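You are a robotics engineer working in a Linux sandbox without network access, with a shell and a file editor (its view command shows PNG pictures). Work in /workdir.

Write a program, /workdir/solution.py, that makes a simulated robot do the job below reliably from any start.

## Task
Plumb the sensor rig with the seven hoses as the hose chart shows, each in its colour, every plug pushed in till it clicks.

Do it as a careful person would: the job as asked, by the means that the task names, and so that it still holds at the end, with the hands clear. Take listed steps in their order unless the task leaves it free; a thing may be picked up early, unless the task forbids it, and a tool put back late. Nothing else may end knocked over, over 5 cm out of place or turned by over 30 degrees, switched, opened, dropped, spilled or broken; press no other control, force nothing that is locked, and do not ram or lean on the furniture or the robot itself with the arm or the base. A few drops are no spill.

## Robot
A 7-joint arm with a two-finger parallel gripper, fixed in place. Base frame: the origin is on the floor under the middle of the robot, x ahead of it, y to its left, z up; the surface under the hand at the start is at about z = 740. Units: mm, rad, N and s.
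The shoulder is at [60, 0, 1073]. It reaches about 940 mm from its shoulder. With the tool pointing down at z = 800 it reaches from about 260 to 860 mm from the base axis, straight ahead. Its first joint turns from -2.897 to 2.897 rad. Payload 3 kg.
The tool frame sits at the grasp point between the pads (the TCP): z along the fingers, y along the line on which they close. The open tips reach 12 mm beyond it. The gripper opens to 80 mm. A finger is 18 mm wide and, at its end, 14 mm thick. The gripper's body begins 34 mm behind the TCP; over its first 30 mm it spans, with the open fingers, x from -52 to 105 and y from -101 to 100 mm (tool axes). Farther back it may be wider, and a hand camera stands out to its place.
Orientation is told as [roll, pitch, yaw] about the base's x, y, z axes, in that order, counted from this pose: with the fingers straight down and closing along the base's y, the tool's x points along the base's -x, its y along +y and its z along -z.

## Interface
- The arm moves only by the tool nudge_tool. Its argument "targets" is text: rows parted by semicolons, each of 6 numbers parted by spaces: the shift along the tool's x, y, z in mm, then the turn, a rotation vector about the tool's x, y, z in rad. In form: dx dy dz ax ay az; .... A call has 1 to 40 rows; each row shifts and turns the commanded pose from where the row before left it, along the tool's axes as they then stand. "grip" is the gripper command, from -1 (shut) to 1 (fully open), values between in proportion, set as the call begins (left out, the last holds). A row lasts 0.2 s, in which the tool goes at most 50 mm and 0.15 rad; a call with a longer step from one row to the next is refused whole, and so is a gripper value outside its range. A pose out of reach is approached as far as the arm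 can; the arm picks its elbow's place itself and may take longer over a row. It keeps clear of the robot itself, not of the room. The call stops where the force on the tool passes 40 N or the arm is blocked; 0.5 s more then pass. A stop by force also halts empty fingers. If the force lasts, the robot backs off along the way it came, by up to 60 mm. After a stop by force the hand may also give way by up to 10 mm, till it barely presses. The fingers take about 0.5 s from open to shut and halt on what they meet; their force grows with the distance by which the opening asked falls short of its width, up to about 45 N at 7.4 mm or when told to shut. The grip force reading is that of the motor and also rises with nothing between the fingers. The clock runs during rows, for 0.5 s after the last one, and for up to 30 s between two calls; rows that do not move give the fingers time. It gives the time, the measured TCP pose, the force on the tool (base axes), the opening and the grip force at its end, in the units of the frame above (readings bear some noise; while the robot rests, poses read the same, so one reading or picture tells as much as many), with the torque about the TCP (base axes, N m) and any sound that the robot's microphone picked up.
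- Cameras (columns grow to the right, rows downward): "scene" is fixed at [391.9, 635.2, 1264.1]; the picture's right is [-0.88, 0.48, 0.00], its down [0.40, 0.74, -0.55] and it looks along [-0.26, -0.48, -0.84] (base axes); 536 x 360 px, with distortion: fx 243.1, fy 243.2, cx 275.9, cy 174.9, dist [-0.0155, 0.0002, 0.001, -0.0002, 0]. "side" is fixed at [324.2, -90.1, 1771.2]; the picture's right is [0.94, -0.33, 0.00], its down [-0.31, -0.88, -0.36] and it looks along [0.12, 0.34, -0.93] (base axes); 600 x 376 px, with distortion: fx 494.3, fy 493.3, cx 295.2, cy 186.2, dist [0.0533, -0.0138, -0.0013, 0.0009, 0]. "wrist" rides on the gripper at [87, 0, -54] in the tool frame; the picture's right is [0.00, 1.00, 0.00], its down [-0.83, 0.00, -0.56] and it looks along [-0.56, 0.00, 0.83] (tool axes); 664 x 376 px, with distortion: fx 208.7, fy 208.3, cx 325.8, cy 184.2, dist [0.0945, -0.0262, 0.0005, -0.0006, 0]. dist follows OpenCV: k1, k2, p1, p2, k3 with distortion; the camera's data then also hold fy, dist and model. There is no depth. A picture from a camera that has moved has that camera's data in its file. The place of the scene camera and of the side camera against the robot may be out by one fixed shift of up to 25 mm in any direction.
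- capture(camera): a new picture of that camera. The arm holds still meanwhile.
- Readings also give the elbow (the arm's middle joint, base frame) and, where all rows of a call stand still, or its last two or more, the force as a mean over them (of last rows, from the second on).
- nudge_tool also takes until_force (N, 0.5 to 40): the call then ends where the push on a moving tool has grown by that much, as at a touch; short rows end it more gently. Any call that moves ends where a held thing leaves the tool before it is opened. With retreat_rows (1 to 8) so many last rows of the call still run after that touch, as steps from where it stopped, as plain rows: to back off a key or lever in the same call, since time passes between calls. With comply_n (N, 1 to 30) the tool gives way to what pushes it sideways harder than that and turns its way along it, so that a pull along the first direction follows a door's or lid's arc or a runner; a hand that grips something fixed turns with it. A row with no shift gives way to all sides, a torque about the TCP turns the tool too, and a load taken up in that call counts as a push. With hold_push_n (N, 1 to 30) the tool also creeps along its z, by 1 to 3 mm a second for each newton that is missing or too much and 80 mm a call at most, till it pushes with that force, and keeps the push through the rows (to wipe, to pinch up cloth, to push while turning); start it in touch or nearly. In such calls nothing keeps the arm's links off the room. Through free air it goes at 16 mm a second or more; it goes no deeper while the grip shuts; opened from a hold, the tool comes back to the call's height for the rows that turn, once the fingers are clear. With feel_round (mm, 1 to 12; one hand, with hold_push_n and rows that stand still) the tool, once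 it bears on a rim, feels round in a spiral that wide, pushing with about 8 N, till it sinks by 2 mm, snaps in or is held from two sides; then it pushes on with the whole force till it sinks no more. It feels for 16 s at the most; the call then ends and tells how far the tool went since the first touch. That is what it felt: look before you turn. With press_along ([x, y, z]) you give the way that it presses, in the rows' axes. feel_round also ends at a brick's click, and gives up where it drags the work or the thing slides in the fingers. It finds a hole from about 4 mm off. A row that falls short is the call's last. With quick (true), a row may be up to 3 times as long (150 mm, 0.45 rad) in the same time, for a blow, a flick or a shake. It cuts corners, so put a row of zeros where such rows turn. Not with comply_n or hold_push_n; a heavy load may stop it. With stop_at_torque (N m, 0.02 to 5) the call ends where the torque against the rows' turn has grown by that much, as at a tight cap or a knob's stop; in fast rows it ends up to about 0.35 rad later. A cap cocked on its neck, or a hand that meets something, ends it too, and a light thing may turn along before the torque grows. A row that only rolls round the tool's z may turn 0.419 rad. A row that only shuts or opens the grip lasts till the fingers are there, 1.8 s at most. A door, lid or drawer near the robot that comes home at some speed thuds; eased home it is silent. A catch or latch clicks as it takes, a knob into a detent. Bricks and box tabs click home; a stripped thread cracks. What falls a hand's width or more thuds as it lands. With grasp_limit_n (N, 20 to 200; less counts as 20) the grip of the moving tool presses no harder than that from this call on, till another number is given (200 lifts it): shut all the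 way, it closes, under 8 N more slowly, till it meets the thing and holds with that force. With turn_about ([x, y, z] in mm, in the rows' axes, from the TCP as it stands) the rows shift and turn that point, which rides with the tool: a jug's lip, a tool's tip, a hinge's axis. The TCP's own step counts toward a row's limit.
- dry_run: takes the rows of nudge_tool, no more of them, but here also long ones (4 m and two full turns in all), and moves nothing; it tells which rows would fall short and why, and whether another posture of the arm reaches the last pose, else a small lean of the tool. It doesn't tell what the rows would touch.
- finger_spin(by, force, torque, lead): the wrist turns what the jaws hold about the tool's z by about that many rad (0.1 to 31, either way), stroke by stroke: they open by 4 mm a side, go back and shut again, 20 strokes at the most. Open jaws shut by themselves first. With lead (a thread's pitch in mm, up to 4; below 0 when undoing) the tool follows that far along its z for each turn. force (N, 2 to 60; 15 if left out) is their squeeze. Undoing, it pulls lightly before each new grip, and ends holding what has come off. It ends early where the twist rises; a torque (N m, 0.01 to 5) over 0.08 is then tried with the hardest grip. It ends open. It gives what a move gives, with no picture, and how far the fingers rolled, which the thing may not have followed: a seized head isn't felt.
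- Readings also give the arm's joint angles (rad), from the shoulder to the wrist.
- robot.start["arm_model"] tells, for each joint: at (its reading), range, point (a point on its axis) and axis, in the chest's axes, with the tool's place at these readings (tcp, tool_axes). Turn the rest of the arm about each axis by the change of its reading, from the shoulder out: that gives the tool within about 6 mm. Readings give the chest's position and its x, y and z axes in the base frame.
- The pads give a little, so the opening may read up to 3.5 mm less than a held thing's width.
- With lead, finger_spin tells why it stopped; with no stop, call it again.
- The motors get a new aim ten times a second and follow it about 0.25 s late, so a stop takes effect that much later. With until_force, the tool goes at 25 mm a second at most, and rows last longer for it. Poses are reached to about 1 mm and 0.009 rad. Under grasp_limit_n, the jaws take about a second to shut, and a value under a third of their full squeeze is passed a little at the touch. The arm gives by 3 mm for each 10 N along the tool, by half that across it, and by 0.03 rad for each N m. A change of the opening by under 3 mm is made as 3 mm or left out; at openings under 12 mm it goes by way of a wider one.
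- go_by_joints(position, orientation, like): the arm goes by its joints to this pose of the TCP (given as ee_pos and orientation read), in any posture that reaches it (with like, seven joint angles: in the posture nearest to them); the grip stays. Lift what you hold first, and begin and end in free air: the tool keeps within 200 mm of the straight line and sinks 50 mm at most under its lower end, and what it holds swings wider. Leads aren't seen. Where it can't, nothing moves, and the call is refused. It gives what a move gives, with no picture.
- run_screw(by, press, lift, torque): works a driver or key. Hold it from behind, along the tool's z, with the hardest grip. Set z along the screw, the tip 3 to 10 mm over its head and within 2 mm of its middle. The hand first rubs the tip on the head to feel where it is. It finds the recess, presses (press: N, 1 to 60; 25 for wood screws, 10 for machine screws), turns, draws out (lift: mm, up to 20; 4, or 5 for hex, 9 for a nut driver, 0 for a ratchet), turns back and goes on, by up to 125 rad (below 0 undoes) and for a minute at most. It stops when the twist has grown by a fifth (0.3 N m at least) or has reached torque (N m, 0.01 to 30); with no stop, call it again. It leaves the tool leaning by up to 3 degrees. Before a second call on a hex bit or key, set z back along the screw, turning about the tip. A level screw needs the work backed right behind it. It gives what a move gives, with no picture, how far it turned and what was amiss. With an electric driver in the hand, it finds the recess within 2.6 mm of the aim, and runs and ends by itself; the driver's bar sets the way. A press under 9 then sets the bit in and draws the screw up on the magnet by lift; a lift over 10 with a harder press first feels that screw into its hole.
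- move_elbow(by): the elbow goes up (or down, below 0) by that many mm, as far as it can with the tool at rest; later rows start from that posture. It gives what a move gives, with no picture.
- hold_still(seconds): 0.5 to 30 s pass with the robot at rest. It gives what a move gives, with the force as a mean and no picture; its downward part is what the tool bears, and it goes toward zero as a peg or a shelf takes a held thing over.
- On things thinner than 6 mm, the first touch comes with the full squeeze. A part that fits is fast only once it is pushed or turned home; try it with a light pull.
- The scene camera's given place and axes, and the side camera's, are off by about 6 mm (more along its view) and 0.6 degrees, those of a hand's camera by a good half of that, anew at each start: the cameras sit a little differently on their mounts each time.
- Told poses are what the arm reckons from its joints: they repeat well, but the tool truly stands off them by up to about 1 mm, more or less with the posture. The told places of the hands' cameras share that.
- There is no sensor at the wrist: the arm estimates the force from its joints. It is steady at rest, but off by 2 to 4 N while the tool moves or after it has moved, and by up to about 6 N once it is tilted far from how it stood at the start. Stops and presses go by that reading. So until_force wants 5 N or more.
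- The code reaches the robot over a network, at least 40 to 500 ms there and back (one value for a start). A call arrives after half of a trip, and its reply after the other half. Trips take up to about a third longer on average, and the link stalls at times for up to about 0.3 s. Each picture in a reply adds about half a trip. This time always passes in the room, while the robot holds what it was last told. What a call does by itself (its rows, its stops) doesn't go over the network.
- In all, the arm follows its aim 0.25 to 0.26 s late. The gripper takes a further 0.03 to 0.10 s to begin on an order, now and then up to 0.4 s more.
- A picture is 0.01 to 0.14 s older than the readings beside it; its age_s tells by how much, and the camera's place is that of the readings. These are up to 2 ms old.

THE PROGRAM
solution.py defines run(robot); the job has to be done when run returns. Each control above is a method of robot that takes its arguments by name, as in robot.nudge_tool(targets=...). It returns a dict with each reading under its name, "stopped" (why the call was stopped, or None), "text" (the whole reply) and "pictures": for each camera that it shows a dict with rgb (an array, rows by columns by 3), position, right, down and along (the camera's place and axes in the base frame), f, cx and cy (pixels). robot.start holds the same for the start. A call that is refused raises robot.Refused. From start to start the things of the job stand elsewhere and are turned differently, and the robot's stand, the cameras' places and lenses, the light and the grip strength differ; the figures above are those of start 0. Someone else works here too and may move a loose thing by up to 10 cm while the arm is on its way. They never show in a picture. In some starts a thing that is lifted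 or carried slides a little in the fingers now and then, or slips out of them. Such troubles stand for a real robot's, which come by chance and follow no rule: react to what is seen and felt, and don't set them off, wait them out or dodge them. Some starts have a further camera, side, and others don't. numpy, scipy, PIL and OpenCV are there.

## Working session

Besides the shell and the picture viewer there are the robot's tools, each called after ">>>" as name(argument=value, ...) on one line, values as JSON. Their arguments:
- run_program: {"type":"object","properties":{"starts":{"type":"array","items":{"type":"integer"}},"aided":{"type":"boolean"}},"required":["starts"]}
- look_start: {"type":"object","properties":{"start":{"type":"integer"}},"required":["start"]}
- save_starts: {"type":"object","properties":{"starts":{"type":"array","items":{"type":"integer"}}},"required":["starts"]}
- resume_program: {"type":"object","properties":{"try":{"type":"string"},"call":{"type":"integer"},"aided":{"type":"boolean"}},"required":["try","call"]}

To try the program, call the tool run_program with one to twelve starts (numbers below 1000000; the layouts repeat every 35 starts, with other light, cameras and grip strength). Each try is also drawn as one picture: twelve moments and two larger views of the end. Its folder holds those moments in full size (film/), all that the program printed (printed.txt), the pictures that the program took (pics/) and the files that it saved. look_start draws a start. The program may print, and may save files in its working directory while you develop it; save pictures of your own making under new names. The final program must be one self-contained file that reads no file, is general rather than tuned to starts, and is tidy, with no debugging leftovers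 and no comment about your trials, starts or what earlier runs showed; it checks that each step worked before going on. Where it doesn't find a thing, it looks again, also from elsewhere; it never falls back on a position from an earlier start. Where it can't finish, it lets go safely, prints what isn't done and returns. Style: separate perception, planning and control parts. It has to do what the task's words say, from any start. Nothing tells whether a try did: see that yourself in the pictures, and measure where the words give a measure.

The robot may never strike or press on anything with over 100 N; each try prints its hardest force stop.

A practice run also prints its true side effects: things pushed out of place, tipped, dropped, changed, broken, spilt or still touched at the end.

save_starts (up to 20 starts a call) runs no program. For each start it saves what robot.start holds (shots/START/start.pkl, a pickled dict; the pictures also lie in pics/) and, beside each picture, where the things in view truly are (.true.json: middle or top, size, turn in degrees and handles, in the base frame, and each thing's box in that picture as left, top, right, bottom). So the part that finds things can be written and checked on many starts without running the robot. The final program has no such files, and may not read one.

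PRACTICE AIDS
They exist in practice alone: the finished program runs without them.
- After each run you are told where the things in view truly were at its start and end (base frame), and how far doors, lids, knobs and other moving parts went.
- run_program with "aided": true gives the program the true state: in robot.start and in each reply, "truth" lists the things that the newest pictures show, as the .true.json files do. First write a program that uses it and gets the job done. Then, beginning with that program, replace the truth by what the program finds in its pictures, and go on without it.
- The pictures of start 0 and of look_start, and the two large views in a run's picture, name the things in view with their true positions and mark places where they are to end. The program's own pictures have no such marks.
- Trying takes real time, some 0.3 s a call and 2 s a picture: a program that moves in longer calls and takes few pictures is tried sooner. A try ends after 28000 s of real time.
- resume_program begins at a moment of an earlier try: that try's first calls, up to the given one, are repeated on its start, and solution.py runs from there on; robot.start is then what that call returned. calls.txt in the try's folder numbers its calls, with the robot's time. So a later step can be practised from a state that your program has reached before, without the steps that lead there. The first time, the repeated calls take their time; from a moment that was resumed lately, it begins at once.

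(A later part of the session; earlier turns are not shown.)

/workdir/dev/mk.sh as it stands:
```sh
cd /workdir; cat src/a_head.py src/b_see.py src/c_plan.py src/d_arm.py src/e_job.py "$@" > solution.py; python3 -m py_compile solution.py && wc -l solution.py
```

```bash
cd /workdir; head -300 src/e_job.py
```

```text
CLOSE_LOOKS = ((-20, -40), (70, 40))
WIDE_LOOKS = ((-70, -40), (40, 50), (150, -40))
HOLE_SEARCH = ((0, 0), (0, 1.8), (0, -1.8), (-2, 0), (2, 0), (0, 3.6), (0, -3.6))
OVER_TURN = 0.6         # the pads spring back by about so much after they have been made to slip
# Steps of a push as (force in N, rocking in degrees): in the hold that turned the plug, and in a firm one.
FIRST_PUSH = ((24, 0), (24, 1), (25, 1), (25, 2), (25, 0))
FIRM_PUSH = ((26, 0), (30, 0), (32, 0), (30, 1), (30, 1), (30, 2.5), (30, 2), (30, 3.5), (30, 2.5), (32, 0))
GIVE = 0.45             # of the arm along the tool, in mm for each N
SETBACKS = 20


class Plumber:
    """Carries out the job, one plug at a time."""

    def __init__(self, robot):
        self.arm = Arm(robot)
        self.eye = Eye(self.arm)
        self.rig = None
        self.mats = None
        self.seated = set()
        self.lying = {colour: [] for colour, _ in CHART}
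        self.tried = []
        self.expected = {}
        self.hose = ""
        self.holding = None
        self.taken = None
        self.laid = None
        self.stuck = set()
        self.setbacks = 0

    @property
    def anchor(self):
        """The place of the port that already holds one end of the hose in work."""
        return next((self.rig.port(name) for name in self.hose if name in self.seated), None)

    # ---- finding things ----

    def locate_rig(self):
        """Find the rig roughly, then measure it and the camera's mounting from all round."""
        score, rig = max((find_rig(View(picture)) for picture in self.arm.robot.start["pictures"].values()),
                         key=lambda found: found[0])
        for bearing in deg([0, 45, -45, 20, -20]):
            if score > 8:
                break
            score, rig = find_rig(self.eye.look_from(viewing(560 * level(bearing) + UP * BENCH_Z, bearing + np.pi, deg(-20), 420)))
        if rig is None:
            raise Trouble("the rig was not found")
        middle = rig.to_base((20, -65, 55))
        self.arm.grip(OPENING)
        views = [self.eye.look_from(*[viewing(middle, rig.yaw + deg(heading + offset), deg(tilt), distance)
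                                      for offset in (0, 20, -20, 45, -45)])
                 for heading, tilt, distance in ((100, -30, 270), (180, -10, 230), (265, 10, 260), (265, -35, 230))]
        self.rig, self.eye.error, agreeing = fit_rig(views, rig, self.eye.error, free_camera=True)
        if agreeing < 20:
            raise Trouble("the rig's ports were not made out")
        self.eye.gains = colour_gains(views, self.rig)

    def survey(self):
        """Look for the hoses on both sides of the rig."""
        for side, colours in ((200, ("red", "yellow", "blue", "green")), (-320, ("white",))):
            self.scan(self.rig.to_base((0, side, MAT)), colours, 230)
        self.mats = Mats(self.rig, self.loose())

    def scan(self, centre, colours, reach, turn=0.0, on_rig=False):
        """Renew what is known about the loose plugs around a point; gives the views."""
        views = self.eye.look_over(centre, WIDE_LOOKS if reach > 150 else CLOSE_LOOKS, turn)
        for colour in colours:
            found = [plug for plug in loose_plugs(views, colour, self.rig, centre, reach, on_rig)
                     if all(np.linalg.norm(plug.centre - self.rig.port(name) - UP * BARREL_HALF) > 13 for name in self.seated)]
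            elsewhere = [plug for plug in self.lying[colour] if np.abs(plug.centre - centre)[:2].max() > reach
                         and all(np.linalg.norm(plug.centre - other.centre) > 12 for other in found)]
            self.lying[colour] = found + elsewhere
        return views

    def loose(self, but=()):
        return [plug for plugs in self.lying.values() for plug in plugs if not any(plug is other for other in but)]

    def obstacles(self, but=()):
        return Obstacles(self.rig, self.seated, self.loose(but), self.mats)

    def hose_ends(self, colour, plug):
        """The known plugs of the hose that a plug belongs to."""
        return [other for other in self.lying[colour]
                if colour != "white" or np.linalg.norm(other.centre - plug.centre) < 45]

    def ways_in(self, hold):
        obstacles = self.obstacles()
        return {name: insertions(self.rig.port(name), hold, obstacles) for name in self.hose}

    def cost_of_starting(self, colour, plug, ways_in):
        """How hard it is to take a new hose by this plug and to lay out its other end."""
        grasps = plan_grasps(plug, self.obstacles(but=[plug]))
        ends = self.hose_ends(colour, plug)
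        laying = plan_lay_out(self.rig, ways_in, plug, curl_of(plug, ends), self.mats, self.obstacles(ends), self.loose(ends))[0]
        failures = sum(np.linalg.norm(plug.centre - place) < 15 for place in self.tried)
        return (grasps[0][0] if grasps else 500) + laying + 150 * failures + 0.03 * np.linalg.norm(plug.centre[:2])

    def choose_plug(self, colour):
        """The known plug to take next: the free end of the hose in work, or one of a new hose."""
        plugs, anchor = self.lying[colour], self.anchor
        expected = self.expected.get(self.hose, anchor)
        supplied = [plug for plug in plugs if has_twin(plug, plugs, self.rig)]
        if expected is None:
            ways_in = self.ways_in(lying_hold(deg(45)))
            return min(supplied or plugs, key=lambda plug: self.cost_of_starting(colour, plug, ways_in), default=None)
        if colour == "white" and anchor is not None:
            plugs = [plug for plug in plugs if not has_twin(plug, plugs, self.rig) and facing_rig(plug, self.rig) < 0.7]
        if anchor is not None:
            plugs = [plug for plug in plugs if np.linalg.norm(plug.centre - anchor) < 340]
        return min(plugs, default=None, key=lambda plug: np.linalg.norm(plug.centre - expected)
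                   + 150 * sum(np.linalg.norm(plug.centre - place) < 15 for place in self.tried))

    def find_plug(self, colour):
        """Look for the next plug where it should be, then farther round; gives it with the views of it."""
        first = self.expected.get(self.hose)
        if first is None and self.lying[colour]:
            first = getattr(self.choose_plug(colour), "centre", None)
        places = [(first, 130, 0.0, False)] if first is not None else []
        sides = (230, -340) if first is not None and self.rig.to_rig(first)[1] > -60 else (-340, 230)
        places += [(self.rig.to_base((10, y, MAT)), 200, deg(turn), y == -60)
                   for turn in (0, 70) for y in (sides[0], -60, sides[1])]
        for centre, reach, turn, on_rig in places:
            views = self.scan(centre, [colour], reach, turn, on_rig)
            plug = self.choose_plug(colour)
            if plug and np.abs(plug.centre - centre)[:2].max() < reach + 20:
                return plug, views
        raise Trouble("no loose %s plug was found" % colour)

    def empty_ports(self):
        return [name for name in PORTS if name not in self.seated]

    def track_rig(self, views, least_shift):
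        """Follow the rig if the views show that it has been shifted; tells whether it was."""
        empty = self.empty_ports()
        rig, _, agreeing = fit_rig(views, self.rig, self.eye.error, False, empty)
        needed = min(3, len(empty))
        if agreeing < needed and len(empty) > 3:
            score, guess = find_rig(views[0])
            if score > 7:
                guess.origin[2] = self.rig.origin[2]
                rig, _, agreeing = fit_rig(views, guess, self.eye.error, False, empty)
                agreeing -= 2
        shift = np.linalg.norm([rig.port(name) - self.rig.port(name) for name in PORTS], axis=1).max()
        if agreeing < needed or shift < least_shift:
            return False
        self.rig = rig
        return True

    def inspect(self):
        """Look over the rig: a port whose hole shows holds no plug. After a pop, look till one is found."""
        for turn in deg([0, 70, -70]):
            views = self.eye.look_over(self.rig.to_base((20, -65, 55)), WIDE_LOOKS, turn)
            self.track_rig(views, 3)
            emptied = {name for name in self.seated
                       if any(match_port(view, self.rig.port(name), 4.0)[0] > 0.89 for view in views)}
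            self.seated -= emptied
            if emptied or not self.arm.popped:
                break
        self.arm.popped = False

    # ---- handling a plug ----

    def plan_grasp(self, plug, obstacles):
        for _, pose, hold in plan_grasps(plug, obstacles)[:12]:
            if self.arm.reaches(*self.arm.over(pose), pose):
                return pose, hold
        raise Trouble("the plug cannot be reached")

    def approach(self, colour, plug, views):
        """Come to hover over a plug, measuring it from its side and from above; gives (plug, grasp, hold)."""
        arm, obstacles = self.arm, self.obstacles(but=[plug])
        as_supplied = has_twin(plug, self.lying[colour], self.rig)
        for _ in range(3):
            pose, hold = self.plan_grasp(plug, obstacles)
            aside = next((look for look in side_looks(pose, obstacles) if arm.reaches(*arm.over(look), look)),
                         pose.shifted(UP * 110))
            arm.move(*arm.over(aside), aside, grip=OPENING / 40 - 1, grasp_limit_n=200)
            arm.raise_elbow()
            beside = self.eye.look()
            arm.move(pose.at_height(aside.position[2]), pose.shifted(UP * 38 - 6 * level(pose.heading)), speed=100)
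            above = self.eye.look()
            seen = measure_plug([beside, above], views, colour, plug, self.rig, as_supplied)
            if outline_match([above], colour, seen, 1.2) < 0.35 or hose_behind([beside, above], colour, seen) < 0.25:
                raise Trouble("the plug is no longer where it was")
            turned = abs(wrap(heading_of(seen.axis) - heading_of(plug.axis)))
            if np.linalg.norm(seen.centre - plug.centre) < 10 and turned < deg(16):
                return (seen, *grasp(seen, hold.lean, wrap(pose.heading - heading_of(plug.axis))))
            plug = seen
        raise Trouble("the plug was not made out")

    def sweep_clear(self, plug):
        """With one finger standing on a mat, brush the plug away from the mat's edge; gives the shift."""
        arm, left = self.arm, level(self.arm.pose.heading + np.pi / 2)
        away = 26 * max(left, -left, key=lambda way: self.mats.outside(plug.centre + 20 * way))
        arm.shift(UP * 2)
        arm.feel(arm.pose.shifted(away), speed=25)
        return away

    def lower_fingers(self, plug, pose):
        """Lower the open fingers round a plug, taking their height from the ground beside it."""
        arm, gap = self.arm, ground_gap(plug, pose)
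        grounded = pose.position[2] - gap
        if arm.feel(pose.shifted(UP * 30), pose.shifted(UP * 12), speed=25, force=10):
            raise Trouble("something lies over the plug")
        for turn in range(3):
            if turn == 2 and plug.centre[2] < self.rig.origin[2] + BARREL_RADIUS + MAT / 2:
                pose = pose.shifted(self.sweep_clear(plug))
            if not arm.feel(pose.at_height(grounded - 5), speed=12):
                arm.move(pose, speed=25)
                return
            if arm.pose.position[2] < grounded + 4:
                break
        arm.shift(UP * np.clip(pose.position[2] + 3 - arm.pose.position[2], 1, max(1, gap)))

    def pick(self, colour, known, views):
        """Take a lying plug by its barrel; gives the plug as it lay."""
        arm = self.arm
        self.tried.append(known.centre)
        plug, pose, hold = self.approach(colour, known, views)
        self.lying[colour] = [other for other in self.lying[colour] if other is not known]
        self.expected[self.hose] = plug.centre
        self.lower_fingers(plug, pose)
        for tries_left in (2, 1, 0):
            arm.grip(0)
            if not 10 < arm.width < 13.5:
                arm.grip(OPENING)
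                raise Trouble("the grasp missed the barrel")
            score, seen = fit_held([self.eye.look()], hold)
            slide = (seen.centre - hold.centre) @ hold.axis if score > 0.15 else 0.0
            if not tries_left or not 2 < abs(slide) < 12:
                break
            arm.grip(OPENING)
            arm.shift(*[slide * unit(plug.axis * [1, 1, 0]) / 2] * 2)
        self.tried.pop()
        self.holding = hold
        return plug

    def lift(self, *poses):
        """Raise a hose slowly, so that a snag shows before it pulls on the rig."""
        arm = self.arm
        for way in (poses, poses[-1:]):
            if arm.force[2] < -12:
                break
            if not arm.feel(*way, speed=25, force=10):
                return
        raise Trouble("the hose is snagged")

    def check_hold(self):
        if self.arm.width < 9:
            raise Trouble("the plug has slipped out")

    def lay_out(self, insertion, far_plug, lay_clear):
        """Lift the hose till it hangs, and lay its far plug down on the way to the port."""
        arm, end = self.arm, insertion.at_post.at_height(TRAVEL_Z - 15)
        inward = -far_plug.axis
        above = Pose(far_plug.centre - 30 * inward, heading_of(inward), deg(-30)).at_height(HANGING_Z)
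        if near_wrist_stop(above):
            above = replace(above, heading=end.heading)
        lifted = arm.pose.at_height(HANGING_Z)
        self.lift(lifted if lay_clear else lifted.at_height(CROSSING_Z))
        self.check_hold()
        sides = [self.rig.to_rig(pose.position)[1] for pose in (lifted, above)]
        crossing = [replace(pose, position=self.rig.to_base((-30, side, 0))).at_height(CROSSING_Z)
                    for pose, side in zip((lifted, above), np.clip(sides, -280, 180))]
        arm.move(*(crossing if sides[0] * sides[1] < 0 else []), above.shifted(UP * 20), speed=170)
        self.expected[self.hose] = far_plug.centre
        arm.raise_elbow()
        arm.shift(rest=4)
        self.check_hold()
        landed = above.shifted(UP * -55 + 15 * inward)
        toppled = replace(above.shifted(UP * -125 + 100 * inward), tilt=0.0)
        arm.move(above, landed, toppled, end, speed=100)

    def carry(self, goal, anchor):
        """Swing the free plug round the plugged end of its hose, which trails behind the hand, to above a goal."""
        arm, here, end = self.arm, self.arm.pose, over_the_hoses(goal, self.holding, anchor)
        outset, target = ((pose.position - anchor) * [1, 1, 0] for pose in (here, end))
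        turn = unwound(end) - arm.wound_heading
        swing = turn + wrap(heading_of(target) - heading_of(outset) - turn)
        first, last = (min(140, np.linalg.norm(way)) for way in (outset, target))
        way = [Pose(anchor + radius * level(heading_of(outset) + part * swing), here.heading + part * turn,
                    here.tilt + part * (end.tilt - here.tilt)).at_height(TRAVEL_Z + rise)
               for part, radius, rise in ((0.0, first, 10), (0.25, 80, 70), (0.5, 60, 90), (0.75, 70, 90), (1.0, last, 80))]
        self.lift(here.shifted(UP * 30 - 10 * unit(outset)), way[0])
        self.check_hold()
        arm.move(*way[1:], end, speed=160)

    def set_down(self):
        """Lay the held plug on a handy spot and let go."""
        arm, hold, anchor = self.arm, self.holding, self.anchor
        place = plan_set_down(self.taken, anchor, self.mats, self.obstacles(), self.loose())
        pose = Pose.placing(hold.centre, place.centre, heading_of(place.axis), -np.clip(hold.lean, deg(-15), deg(40)))
        if anchor is None:
            self.lift(arm.pose.at_height(max(TRAVEL_Z + 60, arm.pose.position[2])))
            arm.move(pose.at_height(arm.pose.position[2]), speed=160)
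        else:
            self.carry(pose, anchor)
        arm.raise_elbow()
```

```bash
cd /workdir; tail -n +301 src/e_job.py; cat src/x_log.py
```

```text
        arm.move(pose.shifted(UP * 40), speed=100)
        arm.feel(pose.shifted(UP * -MAT), speed=20)
        arm.grip(OPENING)
        self.holding, self.expected[self.hose] = None, place.centre
        arm.withdraw()

    # ---- plugging in ----

    def plan_insertion(self, name, hold, trailing, curl=None):
        """The best way into a port with the hose trailing towards a heading; with `curl`, to a loose far plug."""
        def total(option):
            cost, heading = option[0], option[1].home.heading
            return cost + (0.2 * abs(off_line(heading, trailing)) if curl is None else dragging(heading, trailing, curl))

        for _, insertion in sorted(insertions(self.rig.port(name), hold, self.obstacles()), key=total)[:25]:
            if self.arm.reaches(*self.arm.over(insertion.at_post), insertion.home):
                return insertion
        raise Trouble("port %s cannot be reached" % name)

    def sight(self, name, facing):
        """Come down over a port, looking at it and at the held plug; gives the port's place."""
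        arm, port, views = self.arm, self.rig.port(name), []
        for height in (45, 19):
            arm.move(Pose.placing(self.holding.ball, port + UP * height, *facing), speed=80)
            self.check_hold()
            views.append(self.eye.look())
        score, hold = fit_held(views, self.holding)
        if score > 0.15:
            self.holding = hold
        if not self.holding.sound:
            raise Trouble("the plug has slid in the fingers")
        sightings = [match_port(view, port, 8.0) for view in reversed(views)]
        return next((seen for score, seen in sightings if score > 0.7), port)

    def turn_upright(self, port, facing):
        """Press the slanted tip against the port's post till the plug hangs straight down."""
        arm, ahead = self.arm, level(facing[0])
        insertion = Insertion.into(port, self.holding, *facing)
        arm.move(insertion.at_post.shifted(UP * 14), speed=40)
        for back in (0, 5, 10):
            low = insertion.at_post.shifted(-back * ahead)
            if not arm.feel(low, speed=10) or arm.pose.position[2] < low.position[2] + 1.5:
                break
            arm.move(low.at_height(arm.pose.position[2] + 5).shifted(-5 * ahead), speed=20)
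        else:
            raise Trouble("there is no room beside the port")
        goal = insertion.turned.position + OVER_TURN * ahead
        arm.shift(*[(goal + 1.2 * ahead - arm.aim) / 10] * 10, until_force=20)
        for _ in range(2):
            short = (goal - arm.pose.position) @ ahead
            if 0.4 < short < 4:
                arm.shift(short * ahead)
        past = (arm.pose.position - insertion.turned.position) @ ahead
        upright = self.holding.upright(facing[1])
        self.holding = upright.turned_to(upright.ball - arm.axes.T @ ahead * past)
        arm.shift(-2 * ahead, UP * 5, UP * 5)

    def touch(self, point, facing, above, below):
        """Lower the plug's tip onto a point; gives how far it sank below it, None if it met nothing."""
        arm, pose = self.arm, Pose.placing(self.holding.ball, point + UP * BALL, *facing)
        start = pose.shifted(UP * above)
        arm.move(arm.pose.at_height(max(start.position[2], arm.pose.position[2] + 2)), start, speed=25)
        arm.move(start)
        unloaded = arm.force[2]
        if arm.feel(pose.shifted(UP * -below), speed=5, force=6) or arm.force[2] > unloaded + 4:
            return pose.position[2] - arm.pose.position[2]
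        return None

    def find_hole(self, port, facing):
        """Feel the top of the port's rim, then dab round its middle till the tip sinks into the hole."""
        ahead, left = level(facing[0]), level(facing[0] + np.pi / 2)
        rim = self.touch(port - 5.5 * ahead, facing, 5, 6)
        for forward, sideways in HOLE_SEARCH if rim is not None else ():
            depth = self.touch(port + forward * ahead + sideways * left - rim * UP, facing, 2.5, 6)
            if depth is None:
                break
            if depth > 0.9:
                return
        raise Trouble("the port's hole was not found")

    def lag(self, target, ahead):
        """How far the hand is short of where the plug would point at a target if it were upright."""
        return (target - self.arm.pose.position - self.arm.axes @ self.holding.ball) @ ahead

    def stand_over(self, port, ahead):
        """With the tip in the hole and a light grip, shift the hand so that the plug turns upright between the pads."""
        arm, lag = self.arm, self.lag(port, ahead)
        way = np.sign(lag) * ahead
        arm.shift(rest=1, grip=-1, grasp_limit_n=20)
        arm.shift(*[(abs(lag) + 1) * way / 10] * 10, until_force=22)
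        arm.shift(np.clip(self.lag(port, way), 0, 2.5) * way)
        arm.shift(-0.8 * way, rest=1, grip=-1, grasp_limit_n=200)

    def push(self, port, facing, steps, keep_lean):
        """Push the plug down till it clicks, rocking it a little and easing forces from the side; then let up."""
        arm, across = self.arm, np.array([level(facing[0]), level(facing[0] + np.pi / 2)])
        lowest = Pose.placing(self.holding.centre, port + UP * (BARREL_HALF - 6), *facing).position[2]
        leaning, eased = np.zeros(3), np.zeros(2)
        arm.shift(*[UP * -1.4] * 4)
        for turn, (force, angle) in enumerate(steps):
            if arm.clicked or arm.pose.position[2] < lowest:
                break
            errors = 0.2 * across @ arm.force
            if keep_lean:
                errors[0] = 0.7 * self.lag(port + OVER_TURN * across[0], across[0])
            ease = (eased + (errors - errors.clip(-0.25, 0.25)).clip(-0.7, 0.7)).clip(-3.5, 3.5) - eased
            down = np.clip(0.35 * (force - arm.force[2]), 0, 3.5)
            wanted = deg(angle) * level(facing[0] + turn * np.pi / 2)
            if not arm.rock(wanted - leaning, port, ease @ across - UP * down):
                break
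            leaning, eased = wanted, eased + ease
        arm.rock(-leaning, port, UP * GIVE * max(0.0, arm.force[2] - 2))

    def regrip(self, port, facing):
        """Let the plug stand in its port and take it again, well inside the pads."""
        arm, left = self.arm, level(facing[0] + np.pi / 2)
        arm.grip(18)
        aside = np.clip((arm.pose.position - port) @ left, -3, 3) * left
        self.holding = firm_hold(facing[1])
        arm.move(Pose.placing(self.holding.centre, port + aside + UP * (BARREL_HALF + 2), *facing), speed=15)
        arm.grip(0)
        self.check_hold()

    def draw_out(self, port):
        """Work the held plug out of its port; if the rig comes up with it instead, set that back and tell so."""
        arm, start = self.arm, self.arm.pose
        for turn in range(10):
            arm.rock(deg(3 if turn % 4 in (0, 3) else -3) * level(start.heading), port, UP * 3)
            if turn % 2 and arm.pose.position[2] > start.position[2] + 11:
                break
        if arm.force[2] > -7:
            return True
        arm.shift(*[(start.position - arm.aim) / 12] * 12)
        return False

    def push_home(self, name, port, facing):
        """Push the plug in till it clicks, with a fresh hold each time that it sticks."""
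        arm, ahead = self.arm, level(facing[0])
        self.holding = self.holding.upright(facing[1])
        arm.clicked = False
        if abs(self.lag(port, ahead)) > 2.5:
            self.stand_over(port, ahead)
        self.push(port, facing, FIRST_PUSH, keep_lean=True)
        for tries_left in (3, 2, 1, 0):
            if arm.clicked:
                return
            self.regrip(port, facing)
            if tries_left == 1 and self.draw_out(port):
                raise Trouble("the plug did not click home")
            self.push(port, facing, FIRM_PUSH, keep_lean=False)
        if not arm.clicked:
            self.stuck.add(name)

    def seat(self, name, facing):
        """Bring the held plug from high over a port home into it."""
        try:
            port = self.sight(name, facing)
            self.turn_upright(port, facing)
            self.find_hole(port, facing)
            self.push_home(name, port, facing)
        except Trouble:
            self.arm.shift(*[UP * 3] * 6, until_force=12)
            raise

    def insert(self, name, insertion):
        """Plug the held end into a port; rising for a second go sheds any hose that was in the way."""
        arm = self.arm
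        for goes_left in (1, 0):
            self.check_hold()
            arm.raise_elbow()
            if self.track_rig([self.eye.look()], 6):
                insertion = self.plan_insertion(name, self.holding, insertion.home.heading + np.pi)
                arm.move(over_the_hoses(insertion.at_post, self.holding, self.anchor), speed=60)
            try:
                self.seat(name, (insertion.home.heading, insertion.home.tilt))
                break
            except Trouble:
                if not goes_left or not self.holding.sound or arm.width < 9:
                    raise
                self.lift(over_the_hoses(arm.pose, self.holding, self.anchor))
        self.seated.add(name)
        self.holding = None
        arm.grip(22)
        arm.withdraw()

    def unplug(self, name):
        """Take hold of a seated plug and pull it out."""
        arm, port = self.arm, self.rig.port(name)
        self.seated.discard(name)
        try:
            pose = self.plan_insertion(name, firm_hold(deg(20)), heading_of(self.expected.get(self.hose, port) - port)).firm
        finally:
            self.seated.add(name)
        arm.move(*arm.over(pose), grip=OPENING / 40 - 1, grasp_limit_n=200)
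        arm.raise_elbow()
        if arm.feel(pose, speed=25, force=9):
            raise Trouble("the plug in port %s cannot be reached" % name)
        arm.grip(0)
        if arm.width < 9 or not self.draw_out(port) or arm.width < 9:
            raise Trouble("the plug in port %s did not come out" % name)
        arm.popped = False
        self.seated.discard(name)
        self.stuck.discard(name)
        self.holding, self.taken = firm_hold(pose.tilt), Plug(port, level(pose.heading))

    # ---- the job ----

    def plug_first_end(self, curl, shunned=()):
        """With a free hose in hand, lay out its far end away from shunned places and plug in the held one."""
        _, name, self.laid = plan_lay_out(self.rig, self.ways_in(self.holding), self.taken, curl, self.mats,
                                          self.obstacles(), self.loose() + list(shunned))
        insertion = self.plan_insertion(name, self.holding, heading_of(self.laid.axis), curl)
        self.lay_out(insertion, self.laid, lay_clear=curl != 0)
        self.insert(name, insertion)

    def plug_next(self, colour):
        """Plug in one more end of the hose in work."""
        anchor = self.anchor
        self.arm.raise_elbow()
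        if self.arm.skew > 0.8:
            self.arm.unfold()
        plug = self.taken = self.pick(colour, *self.find_plug(colour))
        if anchor is None:
            ends = self.hose_ends(colour, plug)
            self.lying[colour] = [other for other in self.lying[colour] if not any(other is end for end in ends)]
        if self.holding.lean < LEAST_LEAN or abs(plug.axis[2]) > np.sin(deg(35)):
            self.set_down()
        elif anchor is None:
            self.plug_first_end(curl_of(plug, ends))
        else:
            name = next(name for name in self.hose if name not in self.seated)
            insertion = self.plan_insertion(name, self.holding, heading_of(anchor - self.rig.port(name)))
            self.carry(insertion.at_post, anchor)
            self.insert(name, insertion)

    def start_over(self, colour):
        """The free end of the hose in work cannot be had: unplug the hose and lay it out anew."""
        if colour != "white":
            self.lying[colour] = []
        self.unplug(next(name for name in self.hose if name in self.seated))
        self.tried = []
        self.plug_first_end(0, [self.laid] if self.laid else [])

    def let_go(self):
        """Lay down whatever is held, and raise the hand."""
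        arm = self.arm
        try:
            if self.holding and arm.width > 5:
                self.set_down()
        except Trouble as trouble:
            print("putting down:", trouble)
            over_rig = self.rig.floor(ring(arm.pose.position, 60)).max() > self.rig.origin[2]
            lowest = TRAVEL_Z - 40 if over_rig else self.rig.origin[2] + 45
            arm.feel(arm.pose.at_height(min(arm.pose.position[2], lowest)), speed=25)
        self.holding = None
        arm.grip(OPENING)
        arm.withdraw()

    def plumb(self, colour, ports):
        """Plug in both ends of a hose, with a few tries to spare."""
        self.hose, self.tried, self.laid = ports, [], None
        doubtful, misses = False, 0
        for _ in range(10):
            try:
                if doubtful:
                    self.arm.unfold()
                if doubtful or self.arm.popped:
                    self.inspect()
                if self.seated.issuperset(ports) or self.setbacks > SETBACKS:
                    return
                if misses >= 3 and self.anchor is not None:
                    misses = 0
                    self.start_over(colour)
                else:
                    self.plug_next(colour)
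                doubtful, misses = False, 0
            except Trouble as trouble:
                print("%s hose %s-%s: %s" % (colour, *ports, trouble))
                doubtful, misses = True, misses + (self.holding is None)
                self.setbacks += 1
                self.let_go()

    def work(self):
        self.locate_rig()
        self.survey()
        for _ in range(3):
            for colour, ports in CHART:
                self.plumb(colour, ports)
            self.inspect()
            if self.seated.issuperset(PORTS) or self.setbacks > SETBACKS:
                break


def run(robot):
    plumber = Plumber(robot)
    try:
        plumber.work()
    except (Trouble, robot.Refused) as trouble:
        print("giving up:", trouble)
        plumber.arm.grip(OPENING)
    for colour, ports in CHART:
        if not (plumber.seated - plumber.stuck).issuperset(ports):
            print("not done: the %s hose from %s to %s" % (colour, *ports))


# ---- development log ----
import functools, traceback, pickle, time as _t
_LOG=open('log.txt','w'); _S={'cap':3000}
np.set_printoptions(precision=1,suppress=True,linewidth=220)
def L(*a):
    _LOG.write('%6.1f '%_S['p'].arm.reading['time_s']+' '.join(str(x) for x in a)+'\n'); _LOG.flush()
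def _f(x):
    p=_S['p']; r=p.rig
    if isinstance(x,Plug): return 'Plug(%s h%.0f r%.0f)'%(r.to_rig(x.centre).round().astype(int),np.degrees(wrap(heading_of(x.axis)-r.yaw))%360,np.degrees(np.arcsin(x.axis[2])))
    if isinstance(x,Pose): return 'Pose(%s h%.0f t%.0f)'%(r.to_rig(x.position).round().astype(int),np.degrees(x.heading-r.yaw)%360,np.degrees(x.tilt))
    if isinstance(x,Insertion): return 'Ins(%s)'%_f(x.at_post)
    if isinstance(x,Hold): return 'Hold(%s %.0f)'%(x.centre,np.degrees(x.lean))
    if isinstance(x,(list,tuple)): return '['+' '.join(_f(y) for y in x)+']'
    if isinstance(x,(View,Plumber,Obstacles,Mats,Rig,Arm,Eye)): return '.'
    if isinstance(x,float): return '%.2f'%x
    return str(x)
def _q():
    a=_S['p'].arm; return 'q %s skew %.2f'%(np.array(a.reading['joint angles']),a.skew)
def _truth(point):
    T=[t for t in _S['p'].arm.reading.get('truth') or [] if 'plug' in t['name']]
    return min(T,key=lambda t:np.linalg.norm(t['centre']-point),default=None)
def _save(tag,a):
    p=_S['p']; enc=lambda x:(type(x).__name__,{k:enc(v) for k,v in vars(x).items()}) if isinstance(x,(Plug,Pose,Hold,Rig,Mats,Insertion)) else [enc(y) for y in x] if isinstance(x,list) else {k:enc(v) for k,v in x.items()} if isinstance(x,dict) else x
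    st={k:enc(v) for k,v in vars(p).items() if k not in('arm','eye')}
    pickle.dump({'st':st,'error':p.eye.error,'gains':p.eye.gains,'aim':p.arm.aim,'args':enc(list(a))},open('state_%04d_%s.pkl'%(_S['n'],tag),'wb'))
def _wrap(owner,name,args=False,save=False):
    fn=owner[name] if isinstance(owner,dict) else getattr(owner,name)
    @functools.wraps(fn)
    def w(*a,**k):
        if save: _save(name,a[1:]); L('>>',name,_f(a[1:]),'call',_S['n'],_q())
        try: r=fn(*a,**k)
        except Trouble as e: L(name,'TROUBLE',e,_f(_S['p'].arm.pose)); raise
        if not save: L(name,_f(a) if args else '','->',_f(r))
        return r
    if isinstance(owner,dict): owner[name]=w
    else: setattr(owner,name,w)
for n in ('loose_plugs','plan_set_down'): _wrap(globals(),n)
for n in ('seat','pick','set_down','unplug','sweep_clear'): _wrap(Plumber,n)
for n in ('insert','plug_next','lay_out','carry'): _wrap(Plumber,n,True,True)
_wrap(Arm,'unfold')
_in=Plumber.inspect
def _insp(s):
    b=set(s.seated); _in(s); L('inspect lost',b-s.seated,'pic',_S['k'])
Plumber.inspect=_insp
_fl=Arm.feel
def _feel(s,*a,**k):
    r=_fl(s,*a,**k)
    if r and k.get('force',0)>=9: L('   caught',_f(s.pose),'F',s.force)
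    return r
Arm.feel=_feel
_fh=fit_held
def fit_held(views,hold):
    r=_fh(views,hold); d=r[1].centre-hold.centre; _S['view']=views[-1]
    _S['held']='slide %.1f y %.1f score %.2f'%(d@hold.axis,d[1],r[0])
    if len(views)==1: L('held',_S['held'],'pic',_S['k'],_hand())
    if not r[1].sound: L('unsound',_S['held'],'pic',_S['k'])
    return r
def _hand():
    pose=_S['p'].arm.pose; t=_truth(pose.position)
    if not t or np.linalg.norm(t['centre']-pose.position)>40: return ''
    return 'hand %s lean %.0f'%(pose.to_tool(np.array(t['centre'])),t['tilt']*0+-np.degrees(pose.tilt)+abs(90-t['tilt']))
_mp=measure_plug
def measure_plug(close,distant,colour,guess,rig,sup):
    r=_mp(close,distant,colour,guess,rig,sup); t=_truth(r.centre); x=''
    if t and np.linalg.norm(t['centre']-r.centre)<20: x='true d %s rise %d'%(rig.axes.T@(t['centre']-r.centre),abs(90-t['tilt']))
    else: t=None
    L('measure',_f(r),x,'side %.2f'%outline_match(close[:1],colour,r,1.2),'pic',_S['k'])
    pickle.dump((_S['k'],len(distant),colour,guess.centre,guess.axis,rig.origin,rig.yaw,_S['p'].eye.error,_S['p'].eye.gains,t),open('measure_%03d.pkl'%_S['k'],'wb'))
    return r
_sight=Plumber.sight
def _sg(s,name,facing):
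    r=_sight(s,name,facing); P=s.rig.port(name); sc,seen=match_port(_S['view'],P,6.); _S['P']=P; _S['B']=tool_axes(facing[0],0)*[1,-1,-1]; _S['t']=[]
    L('sight',_S['held'],'port %.2f'%sc,(seen-P)@_S['B'],'pic',_S['k']); return r
Plumber.sight=_sg
def _state():
    p=_S['p']; pose=p.arm.pose; t=_truth(pose.position); B=_S['B']; x='ball %s'%((pose.to_base(p.holding.ball)-_S['P'])@B) if p.holding else ''
    if t and np.linalg.norm(t['centre']-pose.position)<40: x+=' true %s hand %s tilt %s'%((t['centre']-_S['P'])@B,pose.to_tool(np.array(t['centre'])),t['tilt'])
    return x+' F %s'%(p.arm.force@B)
_touch=Plumber.touch
def _tc(s,*a):
    r=_touch(s,*a); _S['t'].append('-' if r is None else '%.1f'%r); return r
Plumber.touch=_tc
def _after(name):
    fn=getattr(Plumber,name)
    def w(s,*a,**k):
        _S['quiet']=[]
        try: r=fn(s,*a,**k)
        except Trouble: L('  ',name,'failed',' '.join(_S['t']),_state()); _S['t']=[]; raise
        finally: q=_S['quiet']; _S['quiet']=None
        L('  ',name,_f(s.arm.clicked if name=='push' else r),' '.join(_S['t']),_f(s.holding) if name=='turn_upright' else '',_state(),' '.join(q) if name=='push' else ''); _S['t']=[]; return r
    setattr(Plumber,name,w)
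for n in ('turn_upright','find_hole','stand_over','push','regrip','draw_out'): _after(n)
_fp=Plumber.find_plug
def _find(s,colour):
    try: return _fp(s,colour)
    except Trouble: _where(s,colour); raise
def _where(s,colour): L('truth',[(s.rig.to_rig(np.array(t['centre'])).round().astype(int).tolist(),t['tilt']) for t in s.arm.reading.get('truth') or [] if 'plug' in t['name'] and colour in t['name']],'pic',_S['k'])
Plumber.find_plug=_find
_sc=Plumber.scan
def _scan(s,centre,colours,*a):
    r=_sc(s,centre,colours,*a)
    if s.anchor is not None and not s.choose_plug(colours[0]): _where(s,colours[0])
    return r
Plumber.scan=_scan
_cr=Plumber.track_rig
def _check(s,*a):
    o=s.rig; r=_cr(s,*a)
    if s.rig is not o: L('rig moved',s.rig.origin-o.origin,'%.2f'%np.degrees(s.rig.yaw-o.yaw))
    return r
Plumber.track_rig=_check
class _Cap(BaseException): pass
class _R:
    def __init__(s,r): s.r=r; s.start=r.start; s.Refused=r.Refused; _S.setdefault('n',0)
    def __getattr__(s,n):
        fn=getattr(s.r,n)
        def w(**k):
            r=fn(**k); _S['n']+=1; p=_S['p']
            if n=='dry_run' and 'every row is in reach' not in r: L('   dry no',r['text'][:200].replace('\n',' '))
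            if n=='move_elbow': x=_q(); p.arm.note(r); L('   elbow',x,'>',_q(),r['stopped'] or '')
            if n=='capture': _S['k']=_S.get('k',0)+1; L('   pic',_S['k'])
            if n=='nudge_tool':
                p.arm.reading=r
                if r['time_s']>_S['cap']: raise _Cap
                if _S.get('quiet') is not None: _S['quiet'].append('%.0f@%.0f'%(r['force'][2],r['ee_pos'][2]-_S['P'][2]))
                elif (r['stopped'] and 'as much as was asked' not in r['stopped']) or r.get('heard') or np.linalg.norm(r['force'])>12: L('     #%d'%_S['n'],_f(p.arm.pose) if p.rig else '','F',r['force'],r['grip_width'],r.get('heard',''),(r['stopped'] or '')[:110])
            return r
        return w
_init=Plumber.__init__
def _i(s,robot): _init(s,robot); _S['p']=s
Plumber.__init__=_i
_run=run
def run(robot):
    try: _run(_R(robot))
    except (Exception,_Cap): L(traceback.format_exc()); print(traceback.format_exc()[-100:])
    print('seated',''.join(sorted(_S['p'].seated)))
```

```bash
cd /workdir; sh dev/mk.sh src/x_log.py; rm -rf src_032; cp -r src src_032
```

```text
1825 solution.py
```

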